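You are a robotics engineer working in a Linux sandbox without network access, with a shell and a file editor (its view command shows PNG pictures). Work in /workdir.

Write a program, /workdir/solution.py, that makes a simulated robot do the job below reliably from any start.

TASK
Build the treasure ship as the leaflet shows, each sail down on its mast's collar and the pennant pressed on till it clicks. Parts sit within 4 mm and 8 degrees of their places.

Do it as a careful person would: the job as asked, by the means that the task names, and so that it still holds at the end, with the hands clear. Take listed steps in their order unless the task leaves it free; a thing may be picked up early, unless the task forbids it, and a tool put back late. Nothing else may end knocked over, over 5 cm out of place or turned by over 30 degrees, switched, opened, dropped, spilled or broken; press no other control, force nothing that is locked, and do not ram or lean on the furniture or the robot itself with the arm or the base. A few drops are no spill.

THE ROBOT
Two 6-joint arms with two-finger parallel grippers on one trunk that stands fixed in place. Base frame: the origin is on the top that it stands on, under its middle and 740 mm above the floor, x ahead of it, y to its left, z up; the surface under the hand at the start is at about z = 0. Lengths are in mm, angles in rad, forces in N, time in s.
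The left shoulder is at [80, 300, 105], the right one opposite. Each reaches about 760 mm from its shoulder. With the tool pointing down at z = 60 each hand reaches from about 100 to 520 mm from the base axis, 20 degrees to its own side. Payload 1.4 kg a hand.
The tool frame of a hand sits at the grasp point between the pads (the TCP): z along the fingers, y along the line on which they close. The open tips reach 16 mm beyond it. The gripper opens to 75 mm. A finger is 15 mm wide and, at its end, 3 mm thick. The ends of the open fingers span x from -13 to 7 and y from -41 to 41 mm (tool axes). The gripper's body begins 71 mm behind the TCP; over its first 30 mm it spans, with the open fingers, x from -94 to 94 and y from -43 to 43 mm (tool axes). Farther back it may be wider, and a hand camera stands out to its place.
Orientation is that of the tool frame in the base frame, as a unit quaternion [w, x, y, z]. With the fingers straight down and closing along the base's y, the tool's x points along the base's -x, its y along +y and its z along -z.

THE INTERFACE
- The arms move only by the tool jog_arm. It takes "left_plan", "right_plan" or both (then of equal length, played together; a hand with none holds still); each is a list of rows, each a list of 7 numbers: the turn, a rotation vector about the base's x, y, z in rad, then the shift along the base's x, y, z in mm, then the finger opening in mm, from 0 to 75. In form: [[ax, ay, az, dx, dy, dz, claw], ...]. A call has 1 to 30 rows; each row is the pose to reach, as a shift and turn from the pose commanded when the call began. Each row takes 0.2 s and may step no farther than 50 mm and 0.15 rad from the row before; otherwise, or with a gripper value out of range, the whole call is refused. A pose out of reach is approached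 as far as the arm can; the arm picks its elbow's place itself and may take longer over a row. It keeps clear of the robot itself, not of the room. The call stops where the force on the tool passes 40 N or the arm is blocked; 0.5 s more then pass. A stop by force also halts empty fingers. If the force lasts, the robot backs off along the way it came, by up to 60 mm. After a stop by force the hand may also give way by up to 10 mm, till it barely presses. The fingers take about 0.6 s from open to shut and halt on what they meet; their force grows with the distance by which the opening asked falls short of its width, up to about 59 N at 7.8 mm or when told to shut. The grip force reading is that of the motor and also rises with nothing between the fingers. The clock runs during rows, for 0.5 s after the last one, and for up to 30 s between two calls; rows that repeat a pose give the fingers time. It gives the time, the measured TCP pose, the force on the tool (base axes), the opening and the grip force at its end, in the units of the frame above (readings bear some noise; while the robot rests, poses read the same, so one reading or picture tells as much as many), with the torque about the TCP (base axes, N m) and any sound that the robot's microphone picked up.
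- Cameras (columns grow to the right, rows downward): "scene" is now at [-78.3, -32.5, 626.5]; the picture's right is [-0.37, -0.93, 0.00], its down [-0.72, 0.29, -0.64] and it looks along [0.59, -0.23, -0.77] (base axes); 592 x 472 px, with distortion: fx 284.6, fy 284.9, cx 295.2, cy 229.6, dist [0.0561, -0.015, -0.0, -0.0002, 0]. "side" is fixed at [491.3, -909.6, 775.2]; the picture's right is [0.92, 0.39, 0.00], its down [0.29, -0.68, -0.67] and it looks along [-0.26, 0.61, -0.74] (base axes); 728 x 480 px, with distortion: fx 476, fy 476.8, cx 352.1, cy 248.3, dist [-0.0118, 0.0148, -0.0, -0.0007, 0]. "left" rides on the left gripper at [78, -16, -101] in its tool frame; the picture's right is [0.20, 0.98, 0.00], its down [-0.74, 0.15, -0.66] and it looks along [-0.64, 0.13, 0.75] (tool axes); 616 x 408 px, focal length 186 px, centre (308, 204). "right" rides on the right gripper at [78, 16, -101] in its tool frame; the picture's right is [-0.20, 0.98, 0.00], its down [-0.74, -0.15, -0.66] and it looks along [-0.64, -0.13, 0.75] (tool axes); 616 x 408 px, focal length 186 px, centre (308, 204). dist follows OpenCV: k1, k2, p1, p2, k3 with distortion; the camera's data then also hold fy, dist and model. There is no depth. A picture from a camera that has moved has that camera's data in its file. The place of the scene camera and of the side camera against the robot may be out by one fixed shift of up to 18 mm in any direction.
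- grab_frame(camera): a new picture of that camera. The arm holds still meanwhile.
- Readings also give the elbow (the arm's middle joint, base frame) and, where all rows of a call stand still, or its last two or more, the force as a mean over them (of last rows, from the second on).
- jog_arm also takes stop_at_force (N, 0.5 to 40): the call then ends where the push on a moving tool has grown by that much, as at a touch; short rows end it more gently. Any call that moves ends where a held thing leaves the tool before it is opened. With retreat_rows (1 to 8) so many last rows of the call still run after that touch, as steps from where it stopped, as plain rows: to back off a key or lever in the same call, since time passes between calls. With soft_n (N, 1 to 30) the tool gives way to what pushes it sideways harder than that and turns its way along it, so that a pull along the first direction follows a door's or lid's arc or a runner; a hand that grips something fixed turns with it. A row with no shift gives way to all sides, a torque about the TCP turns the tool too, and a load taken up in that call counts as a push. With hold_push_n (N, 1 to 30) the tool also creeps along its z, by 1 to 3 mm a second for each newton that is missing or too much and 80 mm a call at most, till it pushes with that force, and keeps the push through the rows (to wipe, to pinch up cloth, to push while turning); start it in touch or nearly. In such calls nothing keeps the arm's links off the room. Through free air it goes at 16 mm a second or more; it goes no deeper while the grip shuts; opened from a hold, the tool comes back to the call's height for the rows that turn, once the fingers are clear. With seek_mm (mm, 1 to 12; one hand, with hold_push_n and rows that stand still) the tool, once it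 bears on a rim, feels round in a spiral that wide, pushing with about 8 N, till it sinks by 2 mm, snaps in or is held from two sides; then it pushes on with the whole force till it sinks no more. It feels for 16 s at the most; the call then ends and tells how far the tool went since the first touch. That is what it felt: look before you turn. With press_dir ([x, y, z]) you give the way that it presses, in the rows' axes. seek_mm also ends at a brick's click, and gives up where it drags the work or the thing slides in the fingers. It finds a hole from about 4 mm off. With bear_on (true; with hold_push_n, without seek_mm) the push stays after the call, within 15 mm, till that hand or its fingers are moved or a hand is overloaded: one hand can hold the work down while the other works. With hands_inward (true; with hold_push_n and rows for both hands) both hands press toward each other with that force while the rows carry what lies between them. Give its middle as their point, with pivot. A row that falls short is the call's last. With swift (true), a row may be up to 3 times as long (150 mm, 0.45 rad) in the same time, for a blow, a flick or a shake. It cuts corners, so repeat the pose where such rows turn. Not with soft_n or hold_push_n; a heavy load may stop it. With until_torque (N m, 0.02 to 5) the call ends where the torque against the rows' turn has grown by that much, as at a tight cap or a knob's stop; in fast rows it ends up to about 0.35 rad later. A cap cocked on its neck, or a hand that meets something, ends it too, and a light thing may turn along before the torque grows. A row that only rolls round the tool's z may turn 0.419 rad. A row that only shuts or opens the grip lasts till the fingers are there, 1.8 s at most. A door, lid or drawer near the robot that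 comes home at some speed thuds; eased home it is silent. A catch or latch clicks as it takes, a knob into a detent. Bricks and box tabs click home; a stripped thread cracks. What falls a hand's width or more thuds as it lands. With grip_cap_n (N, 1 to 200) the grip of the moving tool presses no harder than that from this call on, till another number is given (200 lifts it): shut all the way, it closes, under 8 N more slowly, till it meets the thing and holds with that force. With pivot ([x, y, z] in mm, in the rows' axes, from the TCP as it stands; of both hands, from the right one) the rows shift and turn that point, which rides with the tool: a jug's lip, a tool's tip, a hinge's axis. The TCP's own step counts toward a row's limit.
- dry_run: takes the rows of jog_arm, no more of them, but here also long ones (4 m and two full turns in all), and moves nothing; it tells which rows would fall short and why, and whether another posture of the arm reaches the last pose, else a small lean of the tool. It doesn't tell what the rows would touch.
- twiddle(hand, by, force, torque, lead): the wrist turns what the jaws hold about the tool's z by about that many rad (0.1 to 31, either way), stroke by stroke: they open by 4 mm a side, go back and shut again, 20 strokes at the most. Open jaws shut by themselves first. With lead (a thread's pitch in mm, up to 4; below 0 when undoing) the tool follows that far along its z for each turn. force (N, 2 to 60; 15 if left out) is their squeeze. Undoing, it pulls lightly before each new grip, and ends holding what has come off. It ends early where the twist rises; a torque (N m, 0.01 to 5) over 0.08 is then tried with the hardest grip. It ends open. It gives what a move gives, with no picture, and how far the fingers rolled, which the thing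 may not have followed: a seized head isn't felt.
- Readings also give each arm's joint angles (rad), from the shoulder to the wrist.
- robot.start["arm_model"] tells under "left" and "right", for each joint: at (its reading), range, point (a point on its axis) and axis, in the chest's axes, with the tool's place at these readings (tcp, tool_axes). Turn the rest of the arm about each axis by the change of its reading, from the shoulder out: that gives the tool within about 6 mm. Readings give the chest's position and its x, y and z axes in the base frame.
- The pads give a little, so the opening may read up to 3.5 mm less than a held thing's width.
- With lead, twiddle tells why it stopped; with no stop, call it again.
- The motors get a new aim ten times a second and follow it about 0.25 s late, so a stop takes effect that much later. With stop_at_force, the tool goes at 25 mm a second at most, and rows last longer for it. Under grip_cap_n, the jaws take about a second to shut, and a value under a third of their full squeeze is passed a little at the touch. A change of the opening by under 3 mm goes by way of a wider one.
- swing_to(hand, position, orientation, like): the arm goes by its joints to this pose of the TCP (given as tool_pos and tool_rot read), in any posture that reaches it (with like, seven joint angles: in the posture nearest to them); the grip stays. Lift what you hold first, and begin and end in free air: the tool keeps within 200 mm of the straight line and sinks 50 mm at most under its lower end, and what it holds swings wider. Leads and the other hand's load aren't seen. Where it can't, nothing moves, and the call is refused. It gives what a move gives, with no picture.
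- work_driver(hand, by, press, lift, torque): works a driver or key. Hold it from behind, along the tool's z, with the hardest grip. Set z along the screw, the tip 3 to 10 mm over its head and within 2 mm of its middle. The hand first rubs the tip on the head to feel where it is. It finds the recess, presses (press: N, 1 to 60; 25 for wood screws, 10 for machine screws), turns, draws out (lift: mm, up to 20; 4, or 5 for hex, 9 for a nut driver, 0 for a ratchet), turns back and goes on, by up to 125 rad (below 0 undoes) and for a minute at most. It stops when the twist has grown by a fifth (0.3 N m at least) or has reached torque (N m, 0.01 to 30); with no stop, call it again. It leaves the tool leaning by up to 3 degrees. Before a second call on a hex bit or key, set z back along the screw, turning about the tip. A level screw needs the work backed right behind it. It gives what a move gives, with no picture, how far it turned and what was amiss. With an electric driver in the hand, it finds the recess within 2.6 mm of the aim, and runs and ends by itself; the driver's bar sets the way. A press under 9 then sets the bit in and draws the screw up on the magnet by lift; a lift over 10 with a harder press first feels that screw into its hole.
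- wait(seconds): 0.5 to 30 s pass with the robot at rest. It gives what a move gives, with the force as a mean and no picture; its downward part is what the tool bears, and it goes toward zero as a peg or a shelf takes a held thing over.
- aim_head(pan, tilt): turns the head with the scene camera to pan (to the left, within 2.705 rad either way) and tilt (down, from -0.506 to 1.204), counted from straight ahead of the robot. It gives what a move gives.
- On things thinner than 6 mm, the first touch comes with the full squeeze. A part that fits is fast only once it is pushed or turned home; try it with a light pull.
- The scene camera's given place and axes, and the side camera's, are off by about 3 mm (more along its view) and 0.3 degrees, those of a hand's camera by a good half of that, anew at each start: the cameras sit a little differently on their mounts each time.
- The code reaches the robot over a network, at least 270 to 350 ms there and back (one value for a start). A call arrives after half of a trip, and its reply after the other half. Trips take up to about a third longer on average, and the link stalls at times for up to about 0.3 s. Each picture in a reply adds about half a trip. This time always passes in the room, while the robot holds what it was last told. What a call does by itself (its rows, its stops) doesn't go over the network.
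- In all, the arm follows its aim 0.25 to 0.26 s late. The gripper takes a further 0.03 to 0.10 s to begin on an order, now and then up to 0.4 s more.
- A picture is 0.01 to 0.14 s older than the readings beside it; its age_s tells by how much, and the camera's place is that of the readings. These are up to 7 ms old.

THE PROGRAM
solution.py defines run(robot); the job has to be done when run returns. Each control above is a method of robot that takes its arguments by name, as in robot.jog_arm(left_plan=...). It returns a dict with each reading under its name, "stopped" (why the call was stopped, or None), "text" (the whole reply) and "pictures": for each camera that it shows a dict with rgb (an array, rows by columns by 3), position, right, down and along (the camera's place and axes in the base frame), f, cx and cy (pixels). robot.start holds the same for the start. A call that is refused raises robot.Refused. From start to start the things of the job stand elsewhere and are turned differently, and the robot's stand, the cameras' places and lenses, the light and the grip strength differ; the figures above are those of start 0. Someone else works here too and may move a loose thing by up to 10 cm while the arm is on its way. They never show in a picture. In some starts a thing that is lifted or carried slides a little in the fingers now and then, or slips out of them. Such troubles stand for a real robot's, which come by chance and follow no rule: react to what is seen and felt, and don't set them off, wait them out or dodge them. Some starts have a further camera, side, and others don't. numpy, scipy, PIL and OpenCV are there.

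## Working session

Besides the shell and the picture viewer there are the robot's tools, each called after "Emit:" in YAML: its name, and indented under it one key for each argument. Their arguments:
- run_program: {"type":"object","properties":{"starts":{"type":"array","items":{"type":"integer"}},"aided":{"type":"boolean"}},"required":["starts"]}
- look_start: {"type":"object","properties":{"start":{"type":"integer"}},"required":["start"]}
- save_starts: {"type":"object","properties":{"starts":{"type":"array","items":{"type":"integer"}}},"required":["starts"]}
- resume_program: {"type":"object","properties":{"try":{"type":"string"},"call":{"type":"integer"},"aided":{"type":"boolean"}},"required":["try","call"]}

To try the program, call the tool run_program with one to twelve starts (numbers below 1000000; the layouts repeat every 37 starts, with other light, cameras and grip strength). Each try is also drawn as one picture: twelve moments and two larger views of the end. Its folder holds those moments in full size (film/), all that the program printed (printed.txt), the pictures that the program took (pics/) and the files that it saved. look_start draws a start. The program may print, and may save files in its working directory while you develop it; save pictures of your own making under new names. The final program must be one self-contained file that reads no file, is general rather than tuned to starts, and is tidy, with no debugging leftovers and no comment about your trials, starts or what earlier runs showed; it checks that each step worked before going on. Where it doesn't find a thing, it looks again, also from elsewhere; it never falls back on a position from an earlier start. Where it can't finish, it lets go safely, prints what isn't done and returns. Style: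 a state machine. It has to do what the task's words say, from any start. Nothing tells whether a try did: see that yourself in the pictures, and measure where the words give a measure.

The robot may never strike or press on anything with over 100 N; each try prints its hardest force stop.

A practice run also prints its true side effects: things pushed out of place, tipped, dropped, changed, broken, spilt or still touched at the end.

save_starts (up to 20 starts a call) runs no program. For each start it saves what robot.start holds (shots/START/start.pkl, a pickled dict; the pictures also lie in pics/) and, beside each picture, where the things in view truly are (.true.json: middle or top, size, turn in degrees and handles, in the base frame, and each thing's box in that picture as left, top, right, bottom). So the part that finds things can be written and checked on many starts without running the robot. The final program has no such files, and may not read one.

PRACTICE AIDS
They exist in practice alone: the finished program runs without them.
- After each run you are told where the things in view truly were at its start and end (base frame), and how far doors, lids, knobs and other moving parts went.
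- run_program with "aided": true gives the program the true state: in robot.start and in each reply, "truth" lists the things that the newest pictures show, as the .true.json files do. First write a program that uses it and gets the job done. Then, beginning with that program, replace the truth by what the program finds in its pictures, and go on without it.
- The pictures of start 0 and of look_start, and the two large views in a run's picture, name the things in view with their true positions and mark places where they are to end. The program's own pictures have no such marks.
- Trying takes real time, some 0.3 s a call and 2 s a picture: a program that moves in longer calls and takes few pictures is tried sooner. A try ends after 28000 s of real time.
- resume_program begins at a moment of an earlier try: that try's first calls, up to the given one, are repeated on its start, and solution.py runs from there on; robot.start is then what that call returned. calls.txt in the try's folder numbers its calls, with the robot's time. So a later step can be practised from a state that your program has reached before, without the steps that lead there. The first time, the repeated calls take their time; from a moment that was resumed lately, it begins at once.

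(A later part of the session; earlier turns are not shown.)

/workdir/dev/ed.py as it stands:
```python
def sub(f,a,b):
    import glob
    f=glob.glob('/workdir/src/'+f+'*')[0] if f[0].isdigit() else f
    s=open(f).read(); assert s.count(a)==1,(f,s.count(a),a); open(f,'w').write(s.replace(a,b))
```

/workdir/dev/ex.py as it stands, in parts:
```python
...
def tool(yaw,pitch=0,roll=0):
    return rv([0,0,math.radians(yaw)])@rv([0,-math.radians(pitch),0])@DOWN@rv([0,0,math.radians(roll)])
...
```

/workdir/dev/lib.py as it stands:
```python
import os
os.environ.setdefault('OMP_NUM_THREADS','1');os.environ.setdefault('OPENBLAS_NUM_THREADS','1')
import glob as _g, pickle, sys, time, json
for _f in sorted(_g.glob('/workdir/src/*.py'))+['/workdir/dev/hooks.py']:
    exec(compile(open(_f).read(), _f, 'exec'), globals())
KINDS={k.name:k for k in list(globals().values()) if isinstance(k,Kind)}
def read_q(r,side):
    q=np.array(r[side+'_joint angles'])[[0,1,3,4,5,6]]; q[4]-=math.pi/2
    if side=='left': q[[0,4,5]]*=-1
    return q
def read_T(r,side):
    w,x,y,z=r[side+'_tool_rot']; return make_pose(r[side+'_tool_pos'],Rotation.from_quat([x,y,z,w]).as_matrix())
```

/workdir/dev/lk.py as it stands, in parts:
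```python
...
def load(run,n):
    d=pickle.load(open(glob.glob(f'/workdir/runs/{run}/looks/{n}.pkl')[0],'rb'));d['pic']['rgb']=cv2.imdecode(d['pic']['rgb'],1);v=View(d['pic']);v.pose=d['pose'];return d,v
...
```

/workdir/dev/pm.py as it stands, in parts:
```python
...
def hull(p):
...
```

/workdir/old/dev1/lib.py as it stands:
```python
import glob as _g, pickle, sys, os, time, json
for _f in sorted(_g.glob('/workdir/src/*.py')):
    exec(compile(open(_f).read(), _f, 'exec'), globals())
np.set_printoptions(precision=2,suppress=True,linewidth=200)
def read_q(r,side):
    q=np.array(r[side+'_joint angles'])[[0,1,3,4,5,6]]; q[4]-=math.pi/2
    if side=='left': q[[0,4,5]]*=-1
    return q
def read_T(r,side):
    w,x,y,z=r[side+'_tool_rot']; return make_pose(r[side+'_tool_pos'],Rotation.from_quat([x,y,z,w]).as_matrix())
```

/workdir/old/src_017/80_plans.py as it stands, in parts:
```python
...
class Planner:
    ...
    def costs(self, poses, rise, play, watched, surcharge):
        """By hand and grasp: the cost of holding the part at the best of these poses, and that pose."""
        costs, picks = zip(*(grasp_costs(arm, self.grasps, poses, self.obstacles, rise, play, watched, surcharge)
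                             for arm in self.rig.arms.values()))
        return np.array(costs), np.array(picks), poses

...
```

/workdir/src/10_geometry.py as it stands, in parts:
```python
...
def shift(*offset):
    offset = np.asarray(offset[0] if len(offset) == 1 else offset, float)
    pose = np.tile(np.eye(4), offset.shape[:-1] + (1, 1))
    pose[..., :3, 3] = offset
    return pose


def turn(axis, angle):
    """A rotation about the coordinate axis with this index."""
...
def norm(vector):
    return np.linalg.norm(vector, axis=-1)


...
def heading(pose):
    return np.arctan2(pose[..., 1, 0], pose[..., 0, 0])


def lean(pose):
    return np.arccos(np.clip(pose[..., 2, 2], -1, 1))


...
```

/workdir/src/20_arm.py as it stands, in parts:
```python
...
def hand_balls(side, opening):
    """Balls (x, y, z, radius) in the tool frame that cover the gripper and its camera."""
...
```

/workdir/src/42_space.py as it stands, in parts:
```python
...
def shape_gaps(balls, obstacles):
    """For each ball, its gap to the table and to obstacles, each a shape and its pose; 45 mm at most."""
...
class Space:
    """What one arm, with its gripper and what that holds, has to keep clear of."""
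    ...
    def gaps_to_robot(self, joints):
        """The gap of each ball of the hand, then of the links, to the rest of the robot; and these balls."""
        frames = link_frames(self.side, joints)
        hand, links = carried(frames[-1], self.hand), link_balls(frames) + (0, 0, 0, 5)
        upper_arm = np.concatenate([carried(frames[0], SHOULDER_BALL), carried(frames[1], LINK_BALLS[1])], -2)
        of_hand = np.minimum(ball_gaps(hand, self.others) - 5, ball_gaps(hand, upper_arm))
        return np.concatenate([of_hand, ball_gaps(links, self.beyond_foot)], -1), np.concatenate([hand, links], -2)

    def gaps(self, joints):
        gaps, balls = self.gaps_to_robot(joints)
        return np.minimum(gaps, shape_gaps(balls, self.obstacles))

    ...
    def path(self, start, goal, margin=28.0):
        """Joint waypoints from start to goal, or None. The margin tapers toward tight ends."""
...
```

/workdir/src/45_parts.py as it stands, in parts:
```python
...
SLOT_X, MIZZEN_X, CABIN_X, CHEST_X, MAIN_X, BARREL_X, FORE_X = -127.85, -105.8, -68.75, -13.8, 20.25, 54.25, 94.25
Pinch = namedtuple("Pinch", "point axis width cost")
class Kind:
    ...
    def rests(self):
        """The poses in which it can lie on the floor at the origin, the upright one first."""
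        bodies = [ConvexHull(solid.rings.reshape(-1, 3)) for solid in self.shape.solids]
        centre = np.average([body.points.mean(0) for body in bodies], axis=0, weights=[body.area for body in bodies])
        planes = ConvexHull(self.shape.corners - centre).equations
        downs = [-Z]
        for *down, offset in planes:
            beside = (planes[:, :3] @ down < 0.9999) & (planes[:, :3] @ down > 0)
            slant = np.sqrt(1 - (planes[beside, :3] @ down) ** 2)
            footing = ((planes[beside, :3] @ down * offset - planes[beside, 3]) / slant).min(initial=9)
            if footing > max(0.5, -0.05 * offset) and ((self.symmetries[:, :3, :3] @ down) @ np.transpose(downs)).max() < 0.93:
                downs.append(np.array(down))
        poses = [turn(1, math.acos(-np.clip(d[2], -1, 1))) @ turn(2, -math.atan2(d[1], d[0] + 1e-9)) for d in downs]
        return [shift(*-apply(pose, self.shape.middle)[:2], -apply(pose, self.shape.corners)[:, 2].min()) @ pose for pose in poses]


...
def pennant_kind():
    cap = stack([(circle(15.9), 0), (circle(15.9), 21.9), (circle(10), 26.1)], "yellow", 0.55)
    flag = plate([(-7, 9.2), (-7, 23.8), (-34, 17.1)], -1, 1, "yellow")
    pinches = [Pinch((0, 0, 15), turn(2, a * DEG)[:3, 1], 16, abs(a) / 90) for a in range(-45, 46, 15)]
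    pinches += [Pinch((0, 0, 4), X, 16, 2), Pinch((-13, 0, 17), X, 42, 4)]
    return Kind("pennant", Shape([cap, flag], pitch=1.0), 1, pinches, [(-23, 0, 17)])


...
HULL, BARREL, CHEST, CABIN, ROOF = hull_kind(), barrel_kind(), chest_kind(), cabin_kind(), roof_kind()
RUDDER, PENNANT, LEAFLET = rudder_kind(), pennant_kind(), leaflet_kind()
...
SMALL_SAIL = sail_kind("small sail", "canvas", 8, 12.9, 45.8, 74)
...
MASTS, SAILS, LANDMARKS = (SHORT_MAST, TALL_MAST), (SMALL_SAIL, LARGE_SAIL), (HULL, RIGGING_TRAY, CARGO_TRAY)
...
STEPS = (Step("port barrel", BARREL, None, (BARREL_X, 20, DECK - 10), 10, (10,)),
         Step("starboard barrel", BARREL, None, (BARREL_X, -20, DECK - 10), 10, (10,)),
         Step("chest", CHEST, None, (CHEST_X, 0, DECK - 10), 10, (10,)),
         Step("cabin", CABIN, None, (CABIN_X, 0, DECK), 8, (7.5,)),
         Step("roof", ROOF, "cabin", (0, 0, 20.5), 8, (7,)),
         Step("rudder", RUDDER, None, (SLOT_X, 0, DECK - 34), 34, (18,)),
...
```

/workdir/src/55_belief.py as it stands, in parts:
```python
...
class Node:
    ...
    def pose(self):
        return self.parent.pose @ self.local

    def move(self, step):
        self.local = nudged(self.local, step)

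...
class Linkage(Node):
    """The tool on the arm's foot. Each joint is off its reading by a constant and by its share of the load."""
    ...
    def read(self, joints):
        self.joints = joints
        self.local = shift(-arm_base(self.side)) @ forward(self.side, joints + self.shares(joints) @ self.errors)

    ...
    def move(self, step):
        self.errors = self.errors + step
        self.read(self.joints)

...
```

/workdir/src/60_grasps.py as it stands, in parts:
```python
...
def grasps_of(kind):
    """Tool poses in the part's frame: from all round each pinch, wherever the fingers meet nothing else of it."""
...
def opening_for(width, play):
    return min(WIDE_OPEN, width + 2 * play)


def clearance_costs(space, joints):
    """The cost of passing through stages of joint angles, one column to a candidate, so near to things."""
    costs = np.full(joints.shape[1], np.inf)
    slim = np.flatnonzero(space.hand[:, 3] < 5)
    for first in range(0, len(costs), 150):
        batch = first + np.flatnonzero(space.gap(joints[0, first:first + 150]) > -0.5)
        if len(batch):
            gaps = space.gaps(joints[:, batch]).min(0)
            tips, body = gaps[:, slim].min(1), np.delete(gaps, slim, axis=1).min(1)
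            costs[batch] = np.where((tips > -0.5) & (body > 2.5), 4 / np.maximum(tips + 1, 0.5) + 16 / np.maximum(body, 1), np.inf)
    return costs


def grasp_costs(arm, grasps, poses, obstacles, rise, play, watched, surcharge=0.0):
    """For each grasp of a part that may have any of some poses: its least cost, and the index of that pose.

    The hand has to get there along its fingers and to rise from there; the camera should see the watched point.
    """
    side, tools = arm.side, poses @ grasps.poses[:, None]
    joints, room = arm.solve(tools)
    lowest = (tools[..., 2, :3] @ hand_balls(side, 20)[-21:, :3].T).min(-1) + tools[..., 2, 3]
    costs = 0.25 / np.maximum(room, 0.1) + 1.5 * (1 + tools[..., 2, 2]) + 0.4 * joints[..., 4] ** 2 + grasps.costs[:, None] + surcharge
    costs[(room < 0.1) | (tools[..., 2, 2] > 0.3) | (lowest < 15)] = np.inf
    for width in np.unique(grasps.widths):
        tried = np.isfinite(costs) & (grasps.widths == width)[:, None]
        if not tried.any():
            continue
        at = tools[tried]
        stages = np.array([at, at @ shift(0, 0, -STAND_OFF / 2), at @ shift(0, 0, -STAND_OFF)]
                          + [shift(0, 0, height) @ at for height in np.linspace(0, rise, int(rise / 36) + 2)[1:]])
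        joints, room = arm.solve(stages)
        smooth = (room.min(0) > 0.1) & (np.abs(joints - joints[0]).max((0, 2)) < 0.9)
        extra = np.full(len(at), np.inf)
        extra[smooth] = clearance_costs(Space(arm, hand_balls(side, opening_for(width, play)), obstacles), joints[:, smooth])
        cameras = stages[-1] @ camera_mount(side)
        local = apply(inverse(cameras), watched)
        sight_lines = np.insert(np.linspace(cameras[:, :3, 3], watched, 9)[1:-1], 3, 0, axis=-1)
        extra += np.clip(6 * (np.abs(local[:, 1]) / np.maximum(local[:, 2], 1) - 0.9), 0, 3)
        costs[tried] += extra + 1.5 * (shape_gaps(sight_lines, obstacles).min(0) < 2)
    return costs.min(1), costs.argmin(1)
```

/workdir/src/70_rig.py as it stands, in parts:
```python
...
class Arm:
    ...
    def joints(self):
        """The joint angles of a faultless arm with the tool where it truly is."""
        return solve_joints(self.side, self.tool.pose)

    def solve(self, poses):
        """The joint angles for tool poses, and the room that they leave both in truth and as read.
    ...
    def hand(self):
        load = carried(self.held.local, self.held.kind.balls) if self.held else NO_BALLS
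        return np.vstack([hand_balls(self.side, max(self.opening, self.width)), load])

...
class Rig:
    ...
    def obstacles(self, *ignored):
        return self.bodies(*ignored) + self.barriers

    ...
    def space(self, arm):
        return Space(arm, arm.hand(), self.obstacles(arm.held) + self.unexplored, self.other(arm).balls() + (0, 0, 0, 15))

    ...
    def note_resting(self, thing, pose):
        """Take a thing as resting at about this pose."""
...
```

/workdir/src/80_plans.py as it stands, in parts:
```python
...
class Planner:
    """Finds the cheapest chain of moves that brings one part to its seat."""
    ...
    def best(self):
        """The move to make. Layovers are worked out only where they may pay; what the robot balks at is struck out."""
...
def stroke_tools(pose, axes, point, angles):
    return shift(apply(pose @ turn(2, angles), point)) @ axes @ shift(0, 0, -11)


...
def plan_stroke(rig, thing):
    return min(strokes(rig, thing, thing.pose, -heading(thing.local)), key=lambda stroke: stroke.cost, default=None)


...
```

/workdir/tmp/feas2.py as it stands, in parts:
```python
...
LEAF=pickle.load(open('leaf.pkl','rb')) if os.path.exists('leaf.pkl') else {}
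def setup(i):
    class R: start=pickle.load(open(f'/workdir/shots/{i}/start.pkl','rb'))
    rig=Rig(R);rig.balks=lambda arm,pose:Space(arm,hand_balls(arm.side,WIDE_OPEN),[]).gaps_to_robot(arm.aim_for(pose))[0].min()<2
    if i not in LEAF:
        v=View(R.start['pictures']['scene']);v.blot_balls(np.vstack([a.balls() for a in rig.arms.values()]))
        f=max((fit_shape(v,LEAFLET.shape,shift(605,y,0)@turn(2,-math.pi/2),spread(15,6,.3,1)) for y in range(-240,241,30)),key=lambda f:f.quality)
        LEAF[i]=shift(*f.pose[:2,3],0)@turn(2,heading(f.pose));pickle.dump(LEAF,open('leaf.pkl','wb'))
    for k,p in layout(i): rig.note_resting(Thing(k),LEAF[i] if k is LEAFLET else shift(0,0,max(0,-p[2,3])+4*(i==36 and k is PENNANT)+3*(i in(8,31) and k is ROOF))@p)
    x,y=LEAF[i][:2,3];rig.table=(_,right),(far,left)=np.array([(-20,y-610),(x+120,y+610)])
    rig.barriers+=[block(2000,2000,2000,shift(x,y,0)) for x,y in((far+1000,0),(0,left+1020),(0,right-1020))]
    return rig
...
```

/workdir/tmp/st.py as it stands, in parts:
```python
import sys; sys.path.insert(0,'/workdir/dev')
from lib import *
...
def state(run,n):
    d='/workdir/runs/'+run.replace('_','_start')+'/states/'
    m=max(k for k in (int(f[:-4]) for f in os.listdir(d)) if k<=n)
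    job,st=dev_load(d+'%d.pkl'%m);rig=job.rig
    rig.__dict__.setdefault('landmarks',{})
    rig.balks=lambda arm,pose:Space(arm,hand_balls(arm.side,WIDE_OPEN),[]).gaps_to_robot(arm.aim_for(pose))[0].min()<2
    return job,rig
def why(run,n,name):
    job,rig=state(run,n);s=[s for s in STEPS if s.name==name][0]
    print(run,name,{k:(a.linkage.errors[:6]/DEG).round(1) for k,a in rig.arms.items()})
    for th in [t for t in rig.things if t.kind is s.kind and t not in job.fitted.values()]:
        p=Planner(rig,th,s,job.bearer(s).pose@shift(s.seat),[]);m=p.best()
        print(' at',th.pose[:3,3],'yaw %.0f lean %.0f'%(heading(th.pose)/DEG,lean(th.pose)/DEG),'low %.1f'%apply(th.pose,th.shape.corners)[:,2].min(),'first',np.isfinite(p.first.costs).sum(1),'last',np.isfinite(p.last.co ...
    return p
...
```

View /workdir/tmp/b.png

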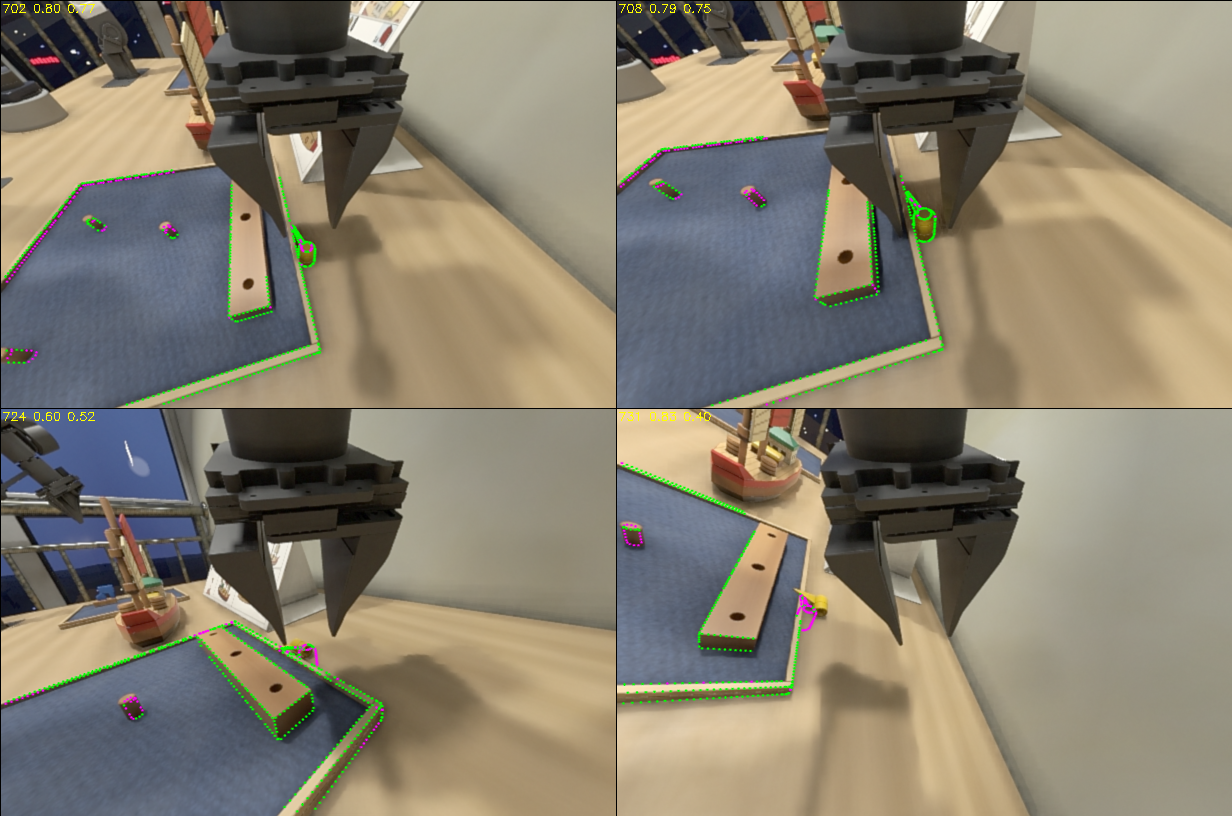

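```bash
cd /workdir; cat > tmp/e.py <<'EOF'
import sys; sys.path.insert(0,'/workdir/dev')
from ed import sub
sub('60','''        extra[smooth] = clearance_costs(Space(arm, hand_balls(side, opening_for(width, play)), obstacles), joints[:, smooth])''',
'''        extra[smooth] = clearance_costs(Space(arm, closing_hand(side, width, play), obstacles), joints[:, smooth])''')
sub('60','''def clearance_costs(''','''def closing_hand(side, width, play):
    """The balls of the open hand, and of its fingers' ends on their way to a part."""
    hands = [hand_balls(side, opening) for opening in np.linspace(opening_for(width, play), width, 3)]
    return np.vstack(hands[:1] + [hand[hand[:, 2] > 0] for hand in hands[1:]])


def clearance_costs(''')
sub('45','''    pinches = [Pinch((0, 0, 15), turn(2, a * DEG)[:3, 1], 16, abs(a) / 90) for a in range(-45, 46, 15)]''',
'''    pinches = [Pinch((0, 0, z), turn(2, a * DEG)[:3, 1], 16, abs(a) / 90 + cost) for a in range(-45, 46, 15) for z, cost in ((15, 0), (18.5, 2))]''')
sub('45','''        downs = [-Z]
''','''        downs = [-Z, Z] if self is BARREL else [-Z]
''')
sub('45','''for d in downs]
        return [shift''','''for d in downs]
        return [shift''')
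s=open('/workdir/src/45_parts.py').read()
s=s.replace('''        downs = [-Z, Z] if self is BARREL else [-Z]
''','''        downs = [-Z]
''').replace('''            if footing > max(0.5, -0.05 * offset) and ((self.symmetries[:, :3, :3] @ down) @ np.transpose(downs)).max() < 0.93:
''','''            alike = (self.symmetries[:, :3, :3] @ down) @ np.transpose(downs)
            if footing > max(0.5, -0.05 * offset) and (np.abs(alike) if self is BARREL else alike).max() < 0.93:
''')
open('/workdir/src/45_parts.py','w').write(s)
EOF
python tmp/e.py; cat > tmp/t.py <<'EOF'
import sys; sys.path.insert(0,'/workdir/tmp')
from st import *
for k in KINDS.values():
    if k.pinches: print(k.name,[round(lean(r)/DEG) for r in k.rests],len(grasps_of(k).poses))
why('017_8',699,'pennant')
p=why('017_9',402,'fore sail');job,rig=state('017_9',402)
for t in rig.things:
    if t.kind in (HULL,LEAFLET)+MASTS: print(t.kind.name,t.pose[:3,3],heading(t.pose)/DEG)
why('017_9',90,'port barrel');job,rig=state('017_9',90)
th=[t for t in rig.things if t.kind is SMALL_SAIL and lean(t.pose)>1][0]
p=Planner(rig,th,STEPS[10],job.hull.pose@shift(FORE_X,0,82),[]);print(np.isfinite(p.first.costs).sum(1),p.first.costs.min(1),p.best().cost)
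EOF
python tmp/t.py; cat dev/lay.py 2>/dev/null || cat tmp/lay.py
```

```text
barrel [0, 90] 384
chest [0, 90, 90, 113, 170, 146] 1318
cabin [0, 90, 90, 180] 1026
roof [0, 151, 180] 1070
rudder [0, 180, 79, 90, 39, 90, 114] 837
pennant [0, 33, 90, 90, 90, 180] 1693
short mast [0, 92] 526
tall mast [0, 92] 438
small sail [0, 90, 90] 622
large sail [0, 90, 90] 358
017_8 pennant {'left': array([-0.5,  0.2,  0. ,  3. , -1.3, -3.5]), 'right': array([-0.2,  0.6,  0.4,  4.3, -0.5, -3.3])}
 at [ 486.8 -416.9    0. ] yaw -75 lean 0 low -0.0 first [ 0 33] last [ 35 116] stations 48 cost 21.182391136668002
017_9 fore sail {'left': array([-0.1,  0.4,  0.3, -4.9, -1.2, -7.1]), 'right': array([-0.2, -0.2, -0.2, -3. , -0. ,  0.3])}
 at [436.4 -29.1  10.2] yaw -131 lean 90 low -0.3 first [0 0] last [136 192] stations 0 cost inf
leaflet [615.3 124.7  -0. ] -92.60327421711528
hull [356. 111.  -0.] -89.24332572681585
short mast [357.4  17.   16. ] -89.24149136434472
tall mast [356.4  90.8  16. ] -89.2433172027506
short mast [355.1 216.4  16.1] -89.24646526892627
017_9 port barrel {'left': array([-0.1,  0.2, -0.3, -4.2, -1.1, -7. ]), 'right': array([-0.2, -0.2, -0.2, -3.2, -0. ,  0.3])}
 at [137.1 547.1  -0. ] yaw 0 lean 0 low -0.0 first [98  0] last [60 62] stations 0 cost 4.333353174975334
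 at [449.6 533.2   8. ] yaw -0 lean 0 low 8.0 first [90  0] last [60 62] stations 0 cost 4.73169739875598
[1 1] [8.8 8.2] 31.832544180605453
from lib import *
import glob
KN={'ship hull':(HULL,0,0),'short mast':(SHORT_MAST,0,0),'tall mast':(TALL_MAST,0,0),'small sail':(SMALL_SAIL,16.5,-1.2),'large sail':(LARGE_SAIL,27.1,-.95),'ship cabin':(CABIN,0,0),'cabin roof':(ROOF,0,0),'treasure chest':(CHEST,0,0),'barrel':(BARREL,0,0),'rudder':(RUDDER,13.5,0),'masthead pennant':(PENNANT,13.2,0),'ship rigging tray':(RIGGING_TRAY,0,0),'ship cargo tray':(CARGO_TRAY,0,0),'treasure ship leaflet':(LEAFLET,0,0)}
def tp(t):
    k,x,y=KN[t['name']];return k,shift(t['centre'][0],t['centre'][1],t['foot_top_z'][0])@turn(2,t['yaw']*DEG)@shift(x,y,0)
def complete(T):
    L=[tp(t) for t in T];d=dict(L)
    if LEAFLET not in d: L.append((LEAFLET,shift(600,d[HULL][1,3]+20,0)@turn(2,-math.pi/2)))
    if RIGGING_TRAY not in d: L.append((RIGGING_TRAY,d[LARGE_SAIL]@shift(10,-5,-8)))
    if CARGO_TRAY not in d and RUDDER in d: L.append((CARGO_TRAY,d[RUDDER]@shift(44.5,-70,-8)))
    return L
def rawtruth(i):
    T={}
    for f in glob.glob(f'/workdir/shots/{i}/pics/*.true.json'):
        J=json.load(open(f));J=J if isinstance(J,list) else J['things']
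        for t in J: T[t['name'],tuple(t['centre'])]=t
    return list(T.values())
def layout(i): return complete(rawtruth(i))
```

```bash
cd /workdir; cat > tmp/t.py <<'EOF'
import sys; sys.path.insert(0,'/workdir/tmp')
from st import *
job,rig=state('017_9',90)
th=[t for t in rig.things if t.kind is SMALL_SAIL and lean(t.pose)>1][0]
print(th.pose)
g=grasps_of(th.kind)
for k,(p,w,c) in enumerate(zip(*g)):
    t=th.pose@p
    if t[2,2]<-0.2 and abs(t[2,1])<.5:
        o=[]
        for arm in rig.arms.values():
            j,r=arm.solve(t);sp=Space(arm,closing_hand(arm.side,w,9),rig.obstacles(th));gp=sp.gaps(j)
            o.append('%.2f %.1f %d'%(r,gp.min(),np.minimum(j-JOINT_LOW,JOINT_HIGH-j).argmin()))
        print(w,c,p[:3,3],p[:3,2],p[:3,0],o)
EOF
python tmp/t.py | head -70
```

```text
[[ -0.7   0.    0.8 436.2]
 [ -0.8  -0.   -0.7 -28.7]
 [ -0.   -1.    0.   10.2]
 [  0.    0.    0.    1. ]]
16.0 3.1 [  0.  -10.   52.4] [ 0.  1. -0.] [0. 0. 1.] ['-1.08 1.0 5', '0.19 1.0 5']
16.0 5.5 [ 0.  -7.1 62.6] [ 0.   0.3 -1. ] [0.  1.  0.3] ['-1.20 -61.6 3', '-1.03 -59.9 3']
16.0 5.5 [ 0.  -9.9 60.4] [ 0.   0.5 -0.9] [0.  0.9 0.5] ['-1.08 -38.7 5', '-0.76 -34.5 3']
16.0 5.5 [  0.  -12.   57.5] [ 0.   0.7 -0.7] [0.  0.7 0.7] ['-1.08 -25.0 5', '-0.54 -17.2 3']
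16.0 5.5 [  0.  -13.3  54.2] [ 0.   0.9 -0.5] [0.  0.5 0.9] ['-1.08 -20.4 5', '-0.39 -8.2 3']
16.0 5.5 [  0.  -13.7  50.6] [ 0.   1.  -0.3] [0.  0.3 1. ] ['-1.08 -8.2 5', '-0.06 0.5 3']
16.0 5.5 [  0.  -13.2  47.1] [ 0.  1. -0.] [0. 0. 1.] ['-1.08 -1.4 5', '0.18 -1.4 5']
16.0 5.5 [  0.  -11.8  43.8] [0.  1.  0.3] [ 0.  -0.3  1. ] ['-1.08 -9.4 5', '0.32 -9.4 5']
16.0 5.5 [  0.  -11.5  59.1] [ 0.   1.  -0.3] [0.  0.3 1. ] ['-1.08 -12.1 5', '-0.08 4.6 3']
16.0 5.5 [  0.  -13.2  55.9] [ 0.  1. -0.] [0. 0. 1.] ['-1.08 2.5 5', '0.17 3.7 5']
16.0 5.5 [  0.  -14.   52.3] [0.  1.  0.3] [ 0.  -0.3  1. ] ['-1.08 -6.5 5', '0.30 -6.5 5']
16.0 5.5 [  0.  -13.9  48.6] [0.  0.9 0.5] [ 0.  -0.5  0.9] ['-1.08 -19.7 5', '0.35 -19.7 5']
16.0 5.5 [  0.  -12.9  45.1] [0.  0.7 0.7] [ 0.  -0.7  0.7] ['-1.08 -26.3 5', '0.36 -26.3 5']
16.0 3.1 [  0.  -10.   49.4] [0. 1. 0.] [ 0.  0. -1.] ['-0.31 -15.4 2', '-0.06 -9.3 3']
16.0 5.5 [ 0.  -9.9 41.3] [0.  0.5 0.9] [ 0.   0.9 -0.5] ['0.37 -20.7 2', '0.37 -20.8 4']
16.0 5.5 [  0.  -12.   44.2] [0.  0.7 0.7] [ 0.   0.7 -0.7] ['0.35 -19.4 2', '0.34 -19.4 3']
16.0 5.5 [  0.  -13.3  47.6] [0.  0.9 0.5] [ 0.   0.5 -0.9] ['0.24 4.6 2', '0.31 4.6 3']
16.0 5.5 [  0.  -13.7  51.1] [0.  1.  0.3] [ 0.   0.3 -1. ] ['-0.31 -3.9 2', '0.21 5.4 3']
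16.0 5.5 [  0.  -13.2  54.7] [0. 1. 0.] [ 0.  0. -1.] ['-0.31 -14.0 2', '-0.23 -6.0 3']
16.0 5.5 [  0.  -11.8  58. ] [ 0.   1.  -0.3] [ 0.  -0.3 -1. ] ['-0.33 -23.8 2', '-0.31 -26.3 2']
16.0 5.5 [  0.  -11.5  42.6] [0.  1.  0.3] [ 0.   0.3 -1. ] ['-0.31 -3.9 2', '0.23 -1.0 3']
16.0 5.5 [  0.  -13.2  45.9] [0. 1. 0.] [ 0.  0. -1.] ['-0.31 -12.1 2', '-0.05 -6.3 3']
16.0 5.5 [  0.  -14.   49.5] [ 0.   1.  -0.3] [ 0.  -0.3 -1. ] ['-0.34 -20.7 2', '-0.31 -33.7 2']
16.0 5.5 [  0.  -13.9  53.1] [ 0.   0.9 -0.5] [ 0.  -0.5 -0.9] ['-0.54 -26.8 3', '-0.35 -31.5 2']
16.0 5.5 [  0.  -12.9  56.7] [ 0.   0.7 -0.7] [ 0.  -0.7 -0.7] ['-0.73 -30.6 3', '-0.49 -21.2 3']
58.699999999999996 4.2 [-16.4   8.   35.4] [ 0.   0.9 -0.5] [0.  0.5 0.9] ['-1.06 -33.5 5', '-0.32 -14.0 2']
58.699999999999996 4.2 [-16.4   6.9  34.9] [ 0.   1.  -0.3] [0.  0.3 1. ] ['-1.06 -22.2 5', '-0.04 -13.2 3']
58.699999999999996 4.2 [-16.4   6.   34.3] [ 0.  1. -0.] [0. 0. 1.] ['-1.05 -11.5 5', '0.19 -11.5 5']
58.699999999999996 4.2 [-16.4   5.3  33.4] [0.  1.  0.3] [ 0.  -0.3  1. ] ['-1.05 -13.2 5', '0.30 -13.2 5']
58.699999999999996 4.2 [-16.4   4.8  32.4] [0.  0.9 0.5] [ 0.  -0.5  0.9] ['-1.05 -26.3 5', '0.33 -26.3 5']
58.699999999999996 4.6 [-16.4   5.3  40.5] [ 0.   0.5 -0.9] [0.  0.9 0.5] ['-1.07 -48.3 5', '-0.70 -39.9 3']
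58.699999999999996 4.6 [-16.4   3.   39.2] [ 0.   0.7 -0.7] [0.  0.7 0.7] ['-1.07 -30.9 5', '-0.49 -36.9 3']
58.699999999999996 4.6 [-16.4   1.1  37.4] [ 0.   0.9 -0.5] [0.  0.5 0.9] ['-1.06 -28.3 5', '-0.34 -9.8 2']
58.699999999999996 4.6 [-16.4  -0.3  35.1] [ 0.   1.  -0.3] [0.  0.3 1. ] ['-1.06 -16.0 5', '-0.08 -6.0 3']
58.699999999999996 4.6 [-16.4  -1.   32.6] [ 0.  1. -0.] [0. 0. 1.] ['-1.05 -4.5 5', '0.17 -4.5 3']
58.699999999999996 4.6 [-16.4  -1.   29.9] [0.  1.  0.3] [ 0.  -0.3  1. ] ['-1.05 -17.1 5', '0.30 -17.1 5']
58.699999999999996 4.6 [-16.4  -0.4  27.4] [0.  0.9 0.5] [ 0.  -0.5  0.9] ['-1.05 -22.3 5', '0.33 -22.3 5']
58.699999999999996 4.6 [-16.4   0.9  25.1] [0.  0.7 0.7] [ 0.  -0.7  0.7] ['-1.05 -36.0 5', '0.35 -36.0 3']
58.699999999999996 4.6 [-16.4   2.7  23.2] [0.  0.5 0.9] [ 0.  -0.9  0.5] ['-1.06 -48.2 5', '0.36 -48.2 4']
58.699999999999996 4.6 [-16.4   5.   21.8] [0.  0.3 1. ] [ 0.  -1.   0.3] ['-1.07 -69.9 5', '0.23 -69.9 4']
58.699999999999996 7.0 [-16.4  -0.9  40.6] [ 0.   0.5 -0.9] [0.  0.9 0.5] ['-1.07 -43.8 5', '-0.71 -37.0 3']
58.699999999999996 7.0 [-16.4  -3.   37.7] [ 0.   0.7 -0.7] [0.  0.7 0.7] ['-1.07 -26.2 5', '-0.49 -32.6 3']
58.699999999999996 7.0 [-16.4  -4.3  34.4] [ 0.   0.9 -0.5] [0.  0.5 0.9] ['-1.06 -23.4 5', '-0.34 -4.8 2']
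58.699999999999996 7.0 [-16.4  -4.7  30.8] [ 0.   1.  -0.3] [0.  0.3 1. ] ['-1.06 -11.1 5', '-0.08 -5.1 3']
58.699999999999996 7.0 [-16.4  -4.2  27.3] [ 0.  1. -0.] [0. 0. 1.] ['-1.05 -4.8 5', '0.16 -4.8 3']
58.699999999999996 7.0 [-16.4  -2.8  24. ] [0.  1.  0.3] [ 0.  -0.3  1. ] ['-1.05 -15.3 5', '0.30 -15.3 5']
58.699999999999996 7.0 [-16.4  -0.5  21.2] [0.  0.9 0.5] [ 0.  -0.5  0.9] ['-1.05 -25.3 5', '0.33 -25.3 5']
58.699999999999996 7.0 [-16.4   2.4  19.1] [0.  0.7 0.7] [ 0.  -0.7  0.7] ['-1.05 -34.5 5', '0.35 -34.5 3']
58.699999999999996 7.0 [-16.4   5.7  17.7] [0.  0.5 0.9] [ 0.  -0.9  0.5] ['-1.06 -51.2 5', '0.36 -51.2 4']
58.699999999999996 7.0 [-16.4   9.3  17.3] [0.  0.3 1. ] [ 0.  -1.   0.3] ['-1.07 -74.2 5', '0.23 -74.2 4']
58.699999999999996 7.0 [-16.4   6.7  45. ] [ 0.   0.5 -0.9] [0.  0.9 0.5] ['-1.07 -49.5 5', '-0.70 -41.4 3']
58.699999999999996 7.0 [-16.4   3.2  43.9] [ 0.   0.7 -0.7] [0.  0.7 0.7] ['-1.07 -31.6 5', '-0.49 -37.6 3']
58.699999999999996 7.0 [-16.4   0.1  42. ] [ 0.   0.9 -0.5] [0.  0.5 0.9] ['-1.06 -28.3 5', '-0.34 -11.4 2']
58.699999999999996 7.0 [-16.4  -2.5  39.3] [ 0.   1.  -0.3] [0.  0.3 1. ] ['-1.06 -15.1 5', '-0.11 -5.5 3']
58.699999999999996 7.0 [-16.4  -4.2  36.1] [ 0.  1. -0.] [0. 0. 1.] ['-1.05 -4.8 5', '0.15 -4.8 3']
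58.699999999999996 7.0 [-16.4  -5.   32.5] [0.  1.  0.3] [ 0.  -0.3  1. ] ['-1.05 -16.9 5', '0.30 -16.9 5']
58.699999999999996 7.0 [-16.4  -4.9  28.8] [0.  0.9 0.5] [ 0.  -0.5  0.9] ['-1.05 -21.6 5', '0.33 -21.6 5']
58.699999999999996 7.0 [-16.4  -3.9  25.3] [0.  0.7 0.7] [ 0.  -0.7  0.7] ['-1.05 -31.2 5', '0.35 -31.2 3']
58.699999999999996 7.0 [-16.4  -1.9  22.1] [0.  0.5 0.9] [ 0.  -0.9  0.5] ['-1.06 -43.5 5', '0.36 -43.5 4']
58.699999999999996 7.0 [-16.4   0.8  19.6] [0.  0.3 1. ] [ 0.  -1.   0.3] ['-1.07 -65.7 5', '0.23 -65.7 4']
58.699999999999996 4.2 [-16.4   6.9  27.2] [0.  1.  0.3] [ 0.   0.3 -1. ] ['-0.56 -13.2 2', '0.21 -13.2 3']
58.699999999999996 4.2 [-16.4   6.   27.9] [0. 1. 0.] [ 0.  0. -1.] ['-0.31 -24.2 2', '-0.15 -12.6 3']
58.699999999999996 4.2 [-16.4   5.3  28.8] [ 0.   1.  -0.3] [ 0.  -0.3 -1. ] ['-0.32 -32.5 2', '-0.31 -40.8 2']
58.699999999999996 4.2 [-16.4   4.8  29.8] [ 0.   0.9 -0.5] [ 0.  -0.5 -0.9] ['-0.51 -31.3 3', '-0.31 -31.8 2']
58.699999999999996 4.6 [-16.4   7.9  21. ] [0.  0.3 1. ] [ 0.   1.  -0.3] ['0.38 -72.3 3', '0.22 -72.3 4']
58.699999999999996 4.6 [-16.4   5.3  21.7] [0.  0.5 0.9] [ 0.   0.9 -0.5] ['0.38 -34.0 2', '0.35 -34.0 4']Exception ignored on flushing sys.stdout:
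BrokenPipeError: [Errno 32] Broken pipe
```

```bash
cd /workdir; python - <<'EOF'
import sys; sys.path.insert(0,'/workdir/dev')
from ed import sub
f='/workdir/tmp/feas2.py'
sub(f,'''    x,y=LEAF[i][:2,3]''','''    if i==9:
        t=min((t for t in rig.things if t.kind is SMALL_SAIL),key=lambda t:norm(t.pose[:2,3]-(476,-39)));rig.note_resting(t,shift(437.3,-27.4,10.45)@turn(2,-131*DEG)@turn(0,-math.pi/2))
    if 'SEED' in os.environ:
        g=np.random.default_rng(int(os.environ['SEED'])*100+i)
        for a in rig.arms.values():
            p=a.tool.pose;a.linkage.move(g.normal(size=12)*np.sqrt(np.diag(Linkage.DOUBT))*np.r_[np.ones(6),np.ones(6)*.5]);a.linkage.parent.local=shift((p-a.tool.pose)[:3,3])@a.linkage.parent.local
    x,y=LEAF[i][:2,3]''')
EOF
(SEED=1 python tmp/feas2.py $(seq 0 2 36) > tmp/f1.txt 2>&1 & SEED=1 python tmp/feas2.py $(seq 1 2 36) > tmp/f2.txt 2>&1; wait); sort -n tmp/f1.txt tmp/f2.txt
```

```text
Still running in the background as job /tmp/bash_jobs.1000/f8e6d4e384bc (pid 6075).
```

```bash
cd /workdir; echo 2; W=190 ./lg 017_2 108 135 | grep -v sag | sed 's/hull[^|]*|//' | head -24; echo 9;  W=190 ./lg 017_9 444 458 | grep -v sag | sed 's/hull[^|]*|//' | tail -12; grep -n "has moved\|mast isn\|sail isn" runs/017_*/log.txt | cut -c1-120; python - <<'EOF'
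import pickle,os,numpy as np
d='/workdir/runs/017_start36/looks';last=None
for n in sorted(int(f[:-4]) for f in os.listdir(d)):
    for t in pickle.load(open(f'{d}/{n}.pkl','rb'))['truth']:
        if t['name']=='ship cabin' and n>172:
            if last!=t['centre']: print(n,t['centre'],t['tilt'],end='; ')
            last=t['centre']
EOF
```

```text
2
109/392 look r |  cargo 0.86 
112/408 look l | cargo 0.89 
116/426 look r |  rig 0.78 
116/426 STATE choose None
116/426 ===== move barrel right cost 4.3 w 20 at [-1.5 0. 32. ] [ 0. 0. -1.] pitch [0, 0] from [ 423. -116. -0.] LAST [ 331. -260. 30.] 107
116/426 STATE fetch port barrel
118/439 look r |  cargo 0.77 | barrel 0.04 e6.3,59.0,-0.0 y0 t0/0 z0
118/439 SETBACK the barrel isn't seen where it should be
118/439 STATE recover port barrel
119/439 look r |  cargo 0.76 | barrel 0.03 e6.3,59.0,-0.0 y0 t0/0 z0
121/445 look r | cargo 0.85 | barrel 0.01 e6.3,59.0,-0.0 y0 t0/0 z0
123/448 look r | cargo 0.84 | barrel 0.02 e6.2,59.0,-0.0 y0 t0/0 z0
125/451 look r |  cargo 0.79 
127/459 look r |  cargo 0.79 
129/465 look r |  cargo 0.79 
131/470 look r |  cargo 0.78 
133/476 look r |  cargo 0.79 
135/481 look r |  cargo 0.79 
9
451/1072 look l |  tall mast 0.85 e-2.0,-0.7,-0.0 y0 t1/1 z16 | large sail 0.91 e-1.0,-1.5,0.9 y-1 t2/2 z98
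451/1072 swung 41.25 1.44
453/1078 STATE choose large sail
453/1078 STATE check large sail
454/1078 look l |  tall mast 0.85 e-2.0,-0.8,-0.0 y0 t1/1 z16 | large sail 0.91 e-1.0,-1.6,0.8 y-1 t2/2 z98
454/1078 STATE choose large sail
454/1078 ===== move pennant left cost 6.2 w 16 at [-7.9 -2.1 21. ] [ 0.7 0.2 -0.7] pitch [45, 46] from [236. 60. -0.] LAST [355. 94. 205.] -89
454/1078 STATE fetch pennant
456/1082 look l | pennant 0.06 e-28.5,-52.2,-0.0 y-6 t0/0 z0
456/1082 SETBACK the pennant isn't seen where it should be
456/1082 STATE recover pennant
457/1082 look l | pennant 0.12* e-28.5,-52.2,-0.0 y-6 t0/0 z0
runs/017_start21/log.txt:451:449/1075 SETBACK the short mast has moved
runs/017_start21/log.txt:457:453/1091 SETBACK the short mast isn't seen where it should be
runs/017_start21/log.txt:466:459/1104 SETBACK the short mast isn't seen where it should be
runs/017_start21/log.txt:527:507/1202 SETBACK the tall mast has moved
runs/017_start21/log.txt:760:712/1657 SETBACK the large sail isn't seen where it should be
176 [357.0, 24.0, 54.0] 0; 240 [358.0, 24.0, 54.0] 0; 316 [358.0, 23.0, 54.0] 0; 348 [357.0, 23.0, 54.0] 1; 350 [356.0, 15.0, 61.0] 26; 352 [355.0, 6.0, 59.0] 15; 360 [355.0, 5.0, 58.0] 14; 380 [355.0, 4.0, 58.0] 14; 756 [354.0, 4.0, 58.0] 13; 804 [354.0, 3.0, 58.0] 13; 
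```

```bash
cd /workdir; W=190 ./lg 017_21 700 742 | grep -v sag | sed 's/hull[^|]*|//' | head -24; cat > tmp/t.py <<'EOF'
import sys; sys.path.insert(0,'/workdir/tmp')
from st import *
job,rig=state('017_2',665);th=job.fitted[job.step.name]
s=plan_stroke(rig,th);print(job.step.name,heading(th.local)/DEG,s.cost,s.arm.side,s.angle/DEG)
arm=s.arm;pose=stroke_tools(th.pose,s.axes,s.point,-np.sign(s.angle)*RUN_UP)@shift(0,0,-STAND_OFF)
j,r=arm.solve(pose);print(r,arm.opening,arm.width);sp=rig.space(arm);g=sp.gaps(j);print(g.min(),g.argmin(),len(sp.hand),sp.gaps_to_robot(j)[0].min())
for t in rig.things:
    x=shape_gaps(sp.gaps_to_robot(j)[1],[(t.shape,t.pose)]).min()
    if x<10: print(t.kind.name,t is th,x)
EOF
python tmp/t.py
```

```text
700/1627 look r |  rig 0.84 | short mast 0.79 e1.7,-0.6,0.0 y0 t1/2 z16 | small sail 0.78 e1.6,-0.9,-0.5 y0 t2/2 z80
702/1632 look r |  rig 0.85 | short mast 0.79 e1.2,-1.5,0.0 y0 t1/2 z16 | small sail 0.81 e2.1,-0.9,-0.7 y0 t2/2 z81
702/1632 swung 51.59 17.12
704/1634 look r |  rig 0.83 | short mast 0.80 e1.5,-1.5,0.0 y0 t1/2 z16 | small sail 0.79 e1.7,-1.6,-0.7 y-0 t1/2 z81
704/1634 swung 61.59 8.79
706/1636 look r |  rig 0.83 | short mast 0.77 e1.8,-1.4,0.0 y0 t1/2 z16 | small sail 0.80 e1.4,-0.5,-1.0 y-0 t1/2 z81
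706/1636 swung 70.39 0.85
708/1641 STATE choose fore sail
708/1641 STATE check fore sail
709/1641 look r |  rig 0.85 | short mast 0.78 e1.9,-1.4,0.0 y0 t1/2 z16 | small sail 0.82 e1.4,-0.5,-1.0 y0 t1/2 z81
709/1641 STATE choose fore sail
709/1641 ===== move large sail right cost 9.6 w 3.0 at [-39.2 10. 85. ] [ 0. 0. -1.] pitch [6, 0] from [ 330. -273. 9.] to [ 247. -281. 8.] -60
709/1641 STATE fetch large sail
712/1657 look r | rig 0.77 | large sail 0.41 e-3.9,29.4,0.7 y4 t6/0 z8
712/1657 SETBACK the large sail isn't seen where it should be
712/1657 STATE recover large sail
713/1657 look r | rig 0.77 | large sail 0.39 e-3.9,29.4,0.7 y4 t6/0 z8
715/1663 look r | rig 0.76 | large sail 0.70** e1.1,-0.3,0.3 y0 t0/0 z8
715/1663 STATE choose large sail
715/1663 ===== move large sail right cost 10.6 w 20.45 at [ 3.2 1.2 70. ] [ 0. 0. -1.] pitch [0, 0] from [ 328. -305. 8.] to [ 247. -281. 8.] -60
715/1663 STATE fetch large sail
717/1672 look r | rig 0.75 | large sail 0.69 e1.3,-0.6,-0.1 y0 t0/0 z8
719/1676 look r | rig 0.74 | large sail 0.62 e1.4,-0.3,-0.5 y0 t0/0 z8
721/1680 look r | rig 0.75 | large sail 0.53 e1.4,-0.2,-0.5 y0 t0/0 z8
fore sail 79.95277277716437 1.90891335170708 left -79.95277277716437
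0.36910861403696626 0 0.0
-40.53315723540018 96 85 -40.53315723540018
```

```bash
cd /workdir; sort -n tmp/f1.txt tmp/f2.txt | awk '{o=$1; for(i=2;i<NF;i++){s=$i; gsub(/^[lr]/,"",s); if(s+0>=13 || $i~/FAIL/) o=o" ["i-1"]"$i}; print o}' | grep "\[" 
```

```text
1 [13]r17r
2 [13]r18r
3 [13]l14r
4 [13]l27l
6 [13]l14
7 [13]r14l
8 [13]r21
9 [11]FAIL:fore
10 [13]r22l
11 [13]r14l
12 [13]r14l
14 [12]r14l(-0)
15 [13]r16l
16 [6]l16_r
17 [13]r22r
18 [6]l22_l_r [13]r21l
19 [11]r13r(80l) [13]r14
21 [10]r15(20l) [11]r15(80r) [13]r14l
23 [6]l13
26 [13]r16r
27 [13]r14r
28 [13]r23r
29 [10]r13(-40r) [11]r13l(100l) [12]r13r(0)
30 [11]r16(-20l)
32 [3]l22l
33 [6]l14_l [13]r15l
34 [13]r21r
35 [13]l14l
36 [13]r17r
```

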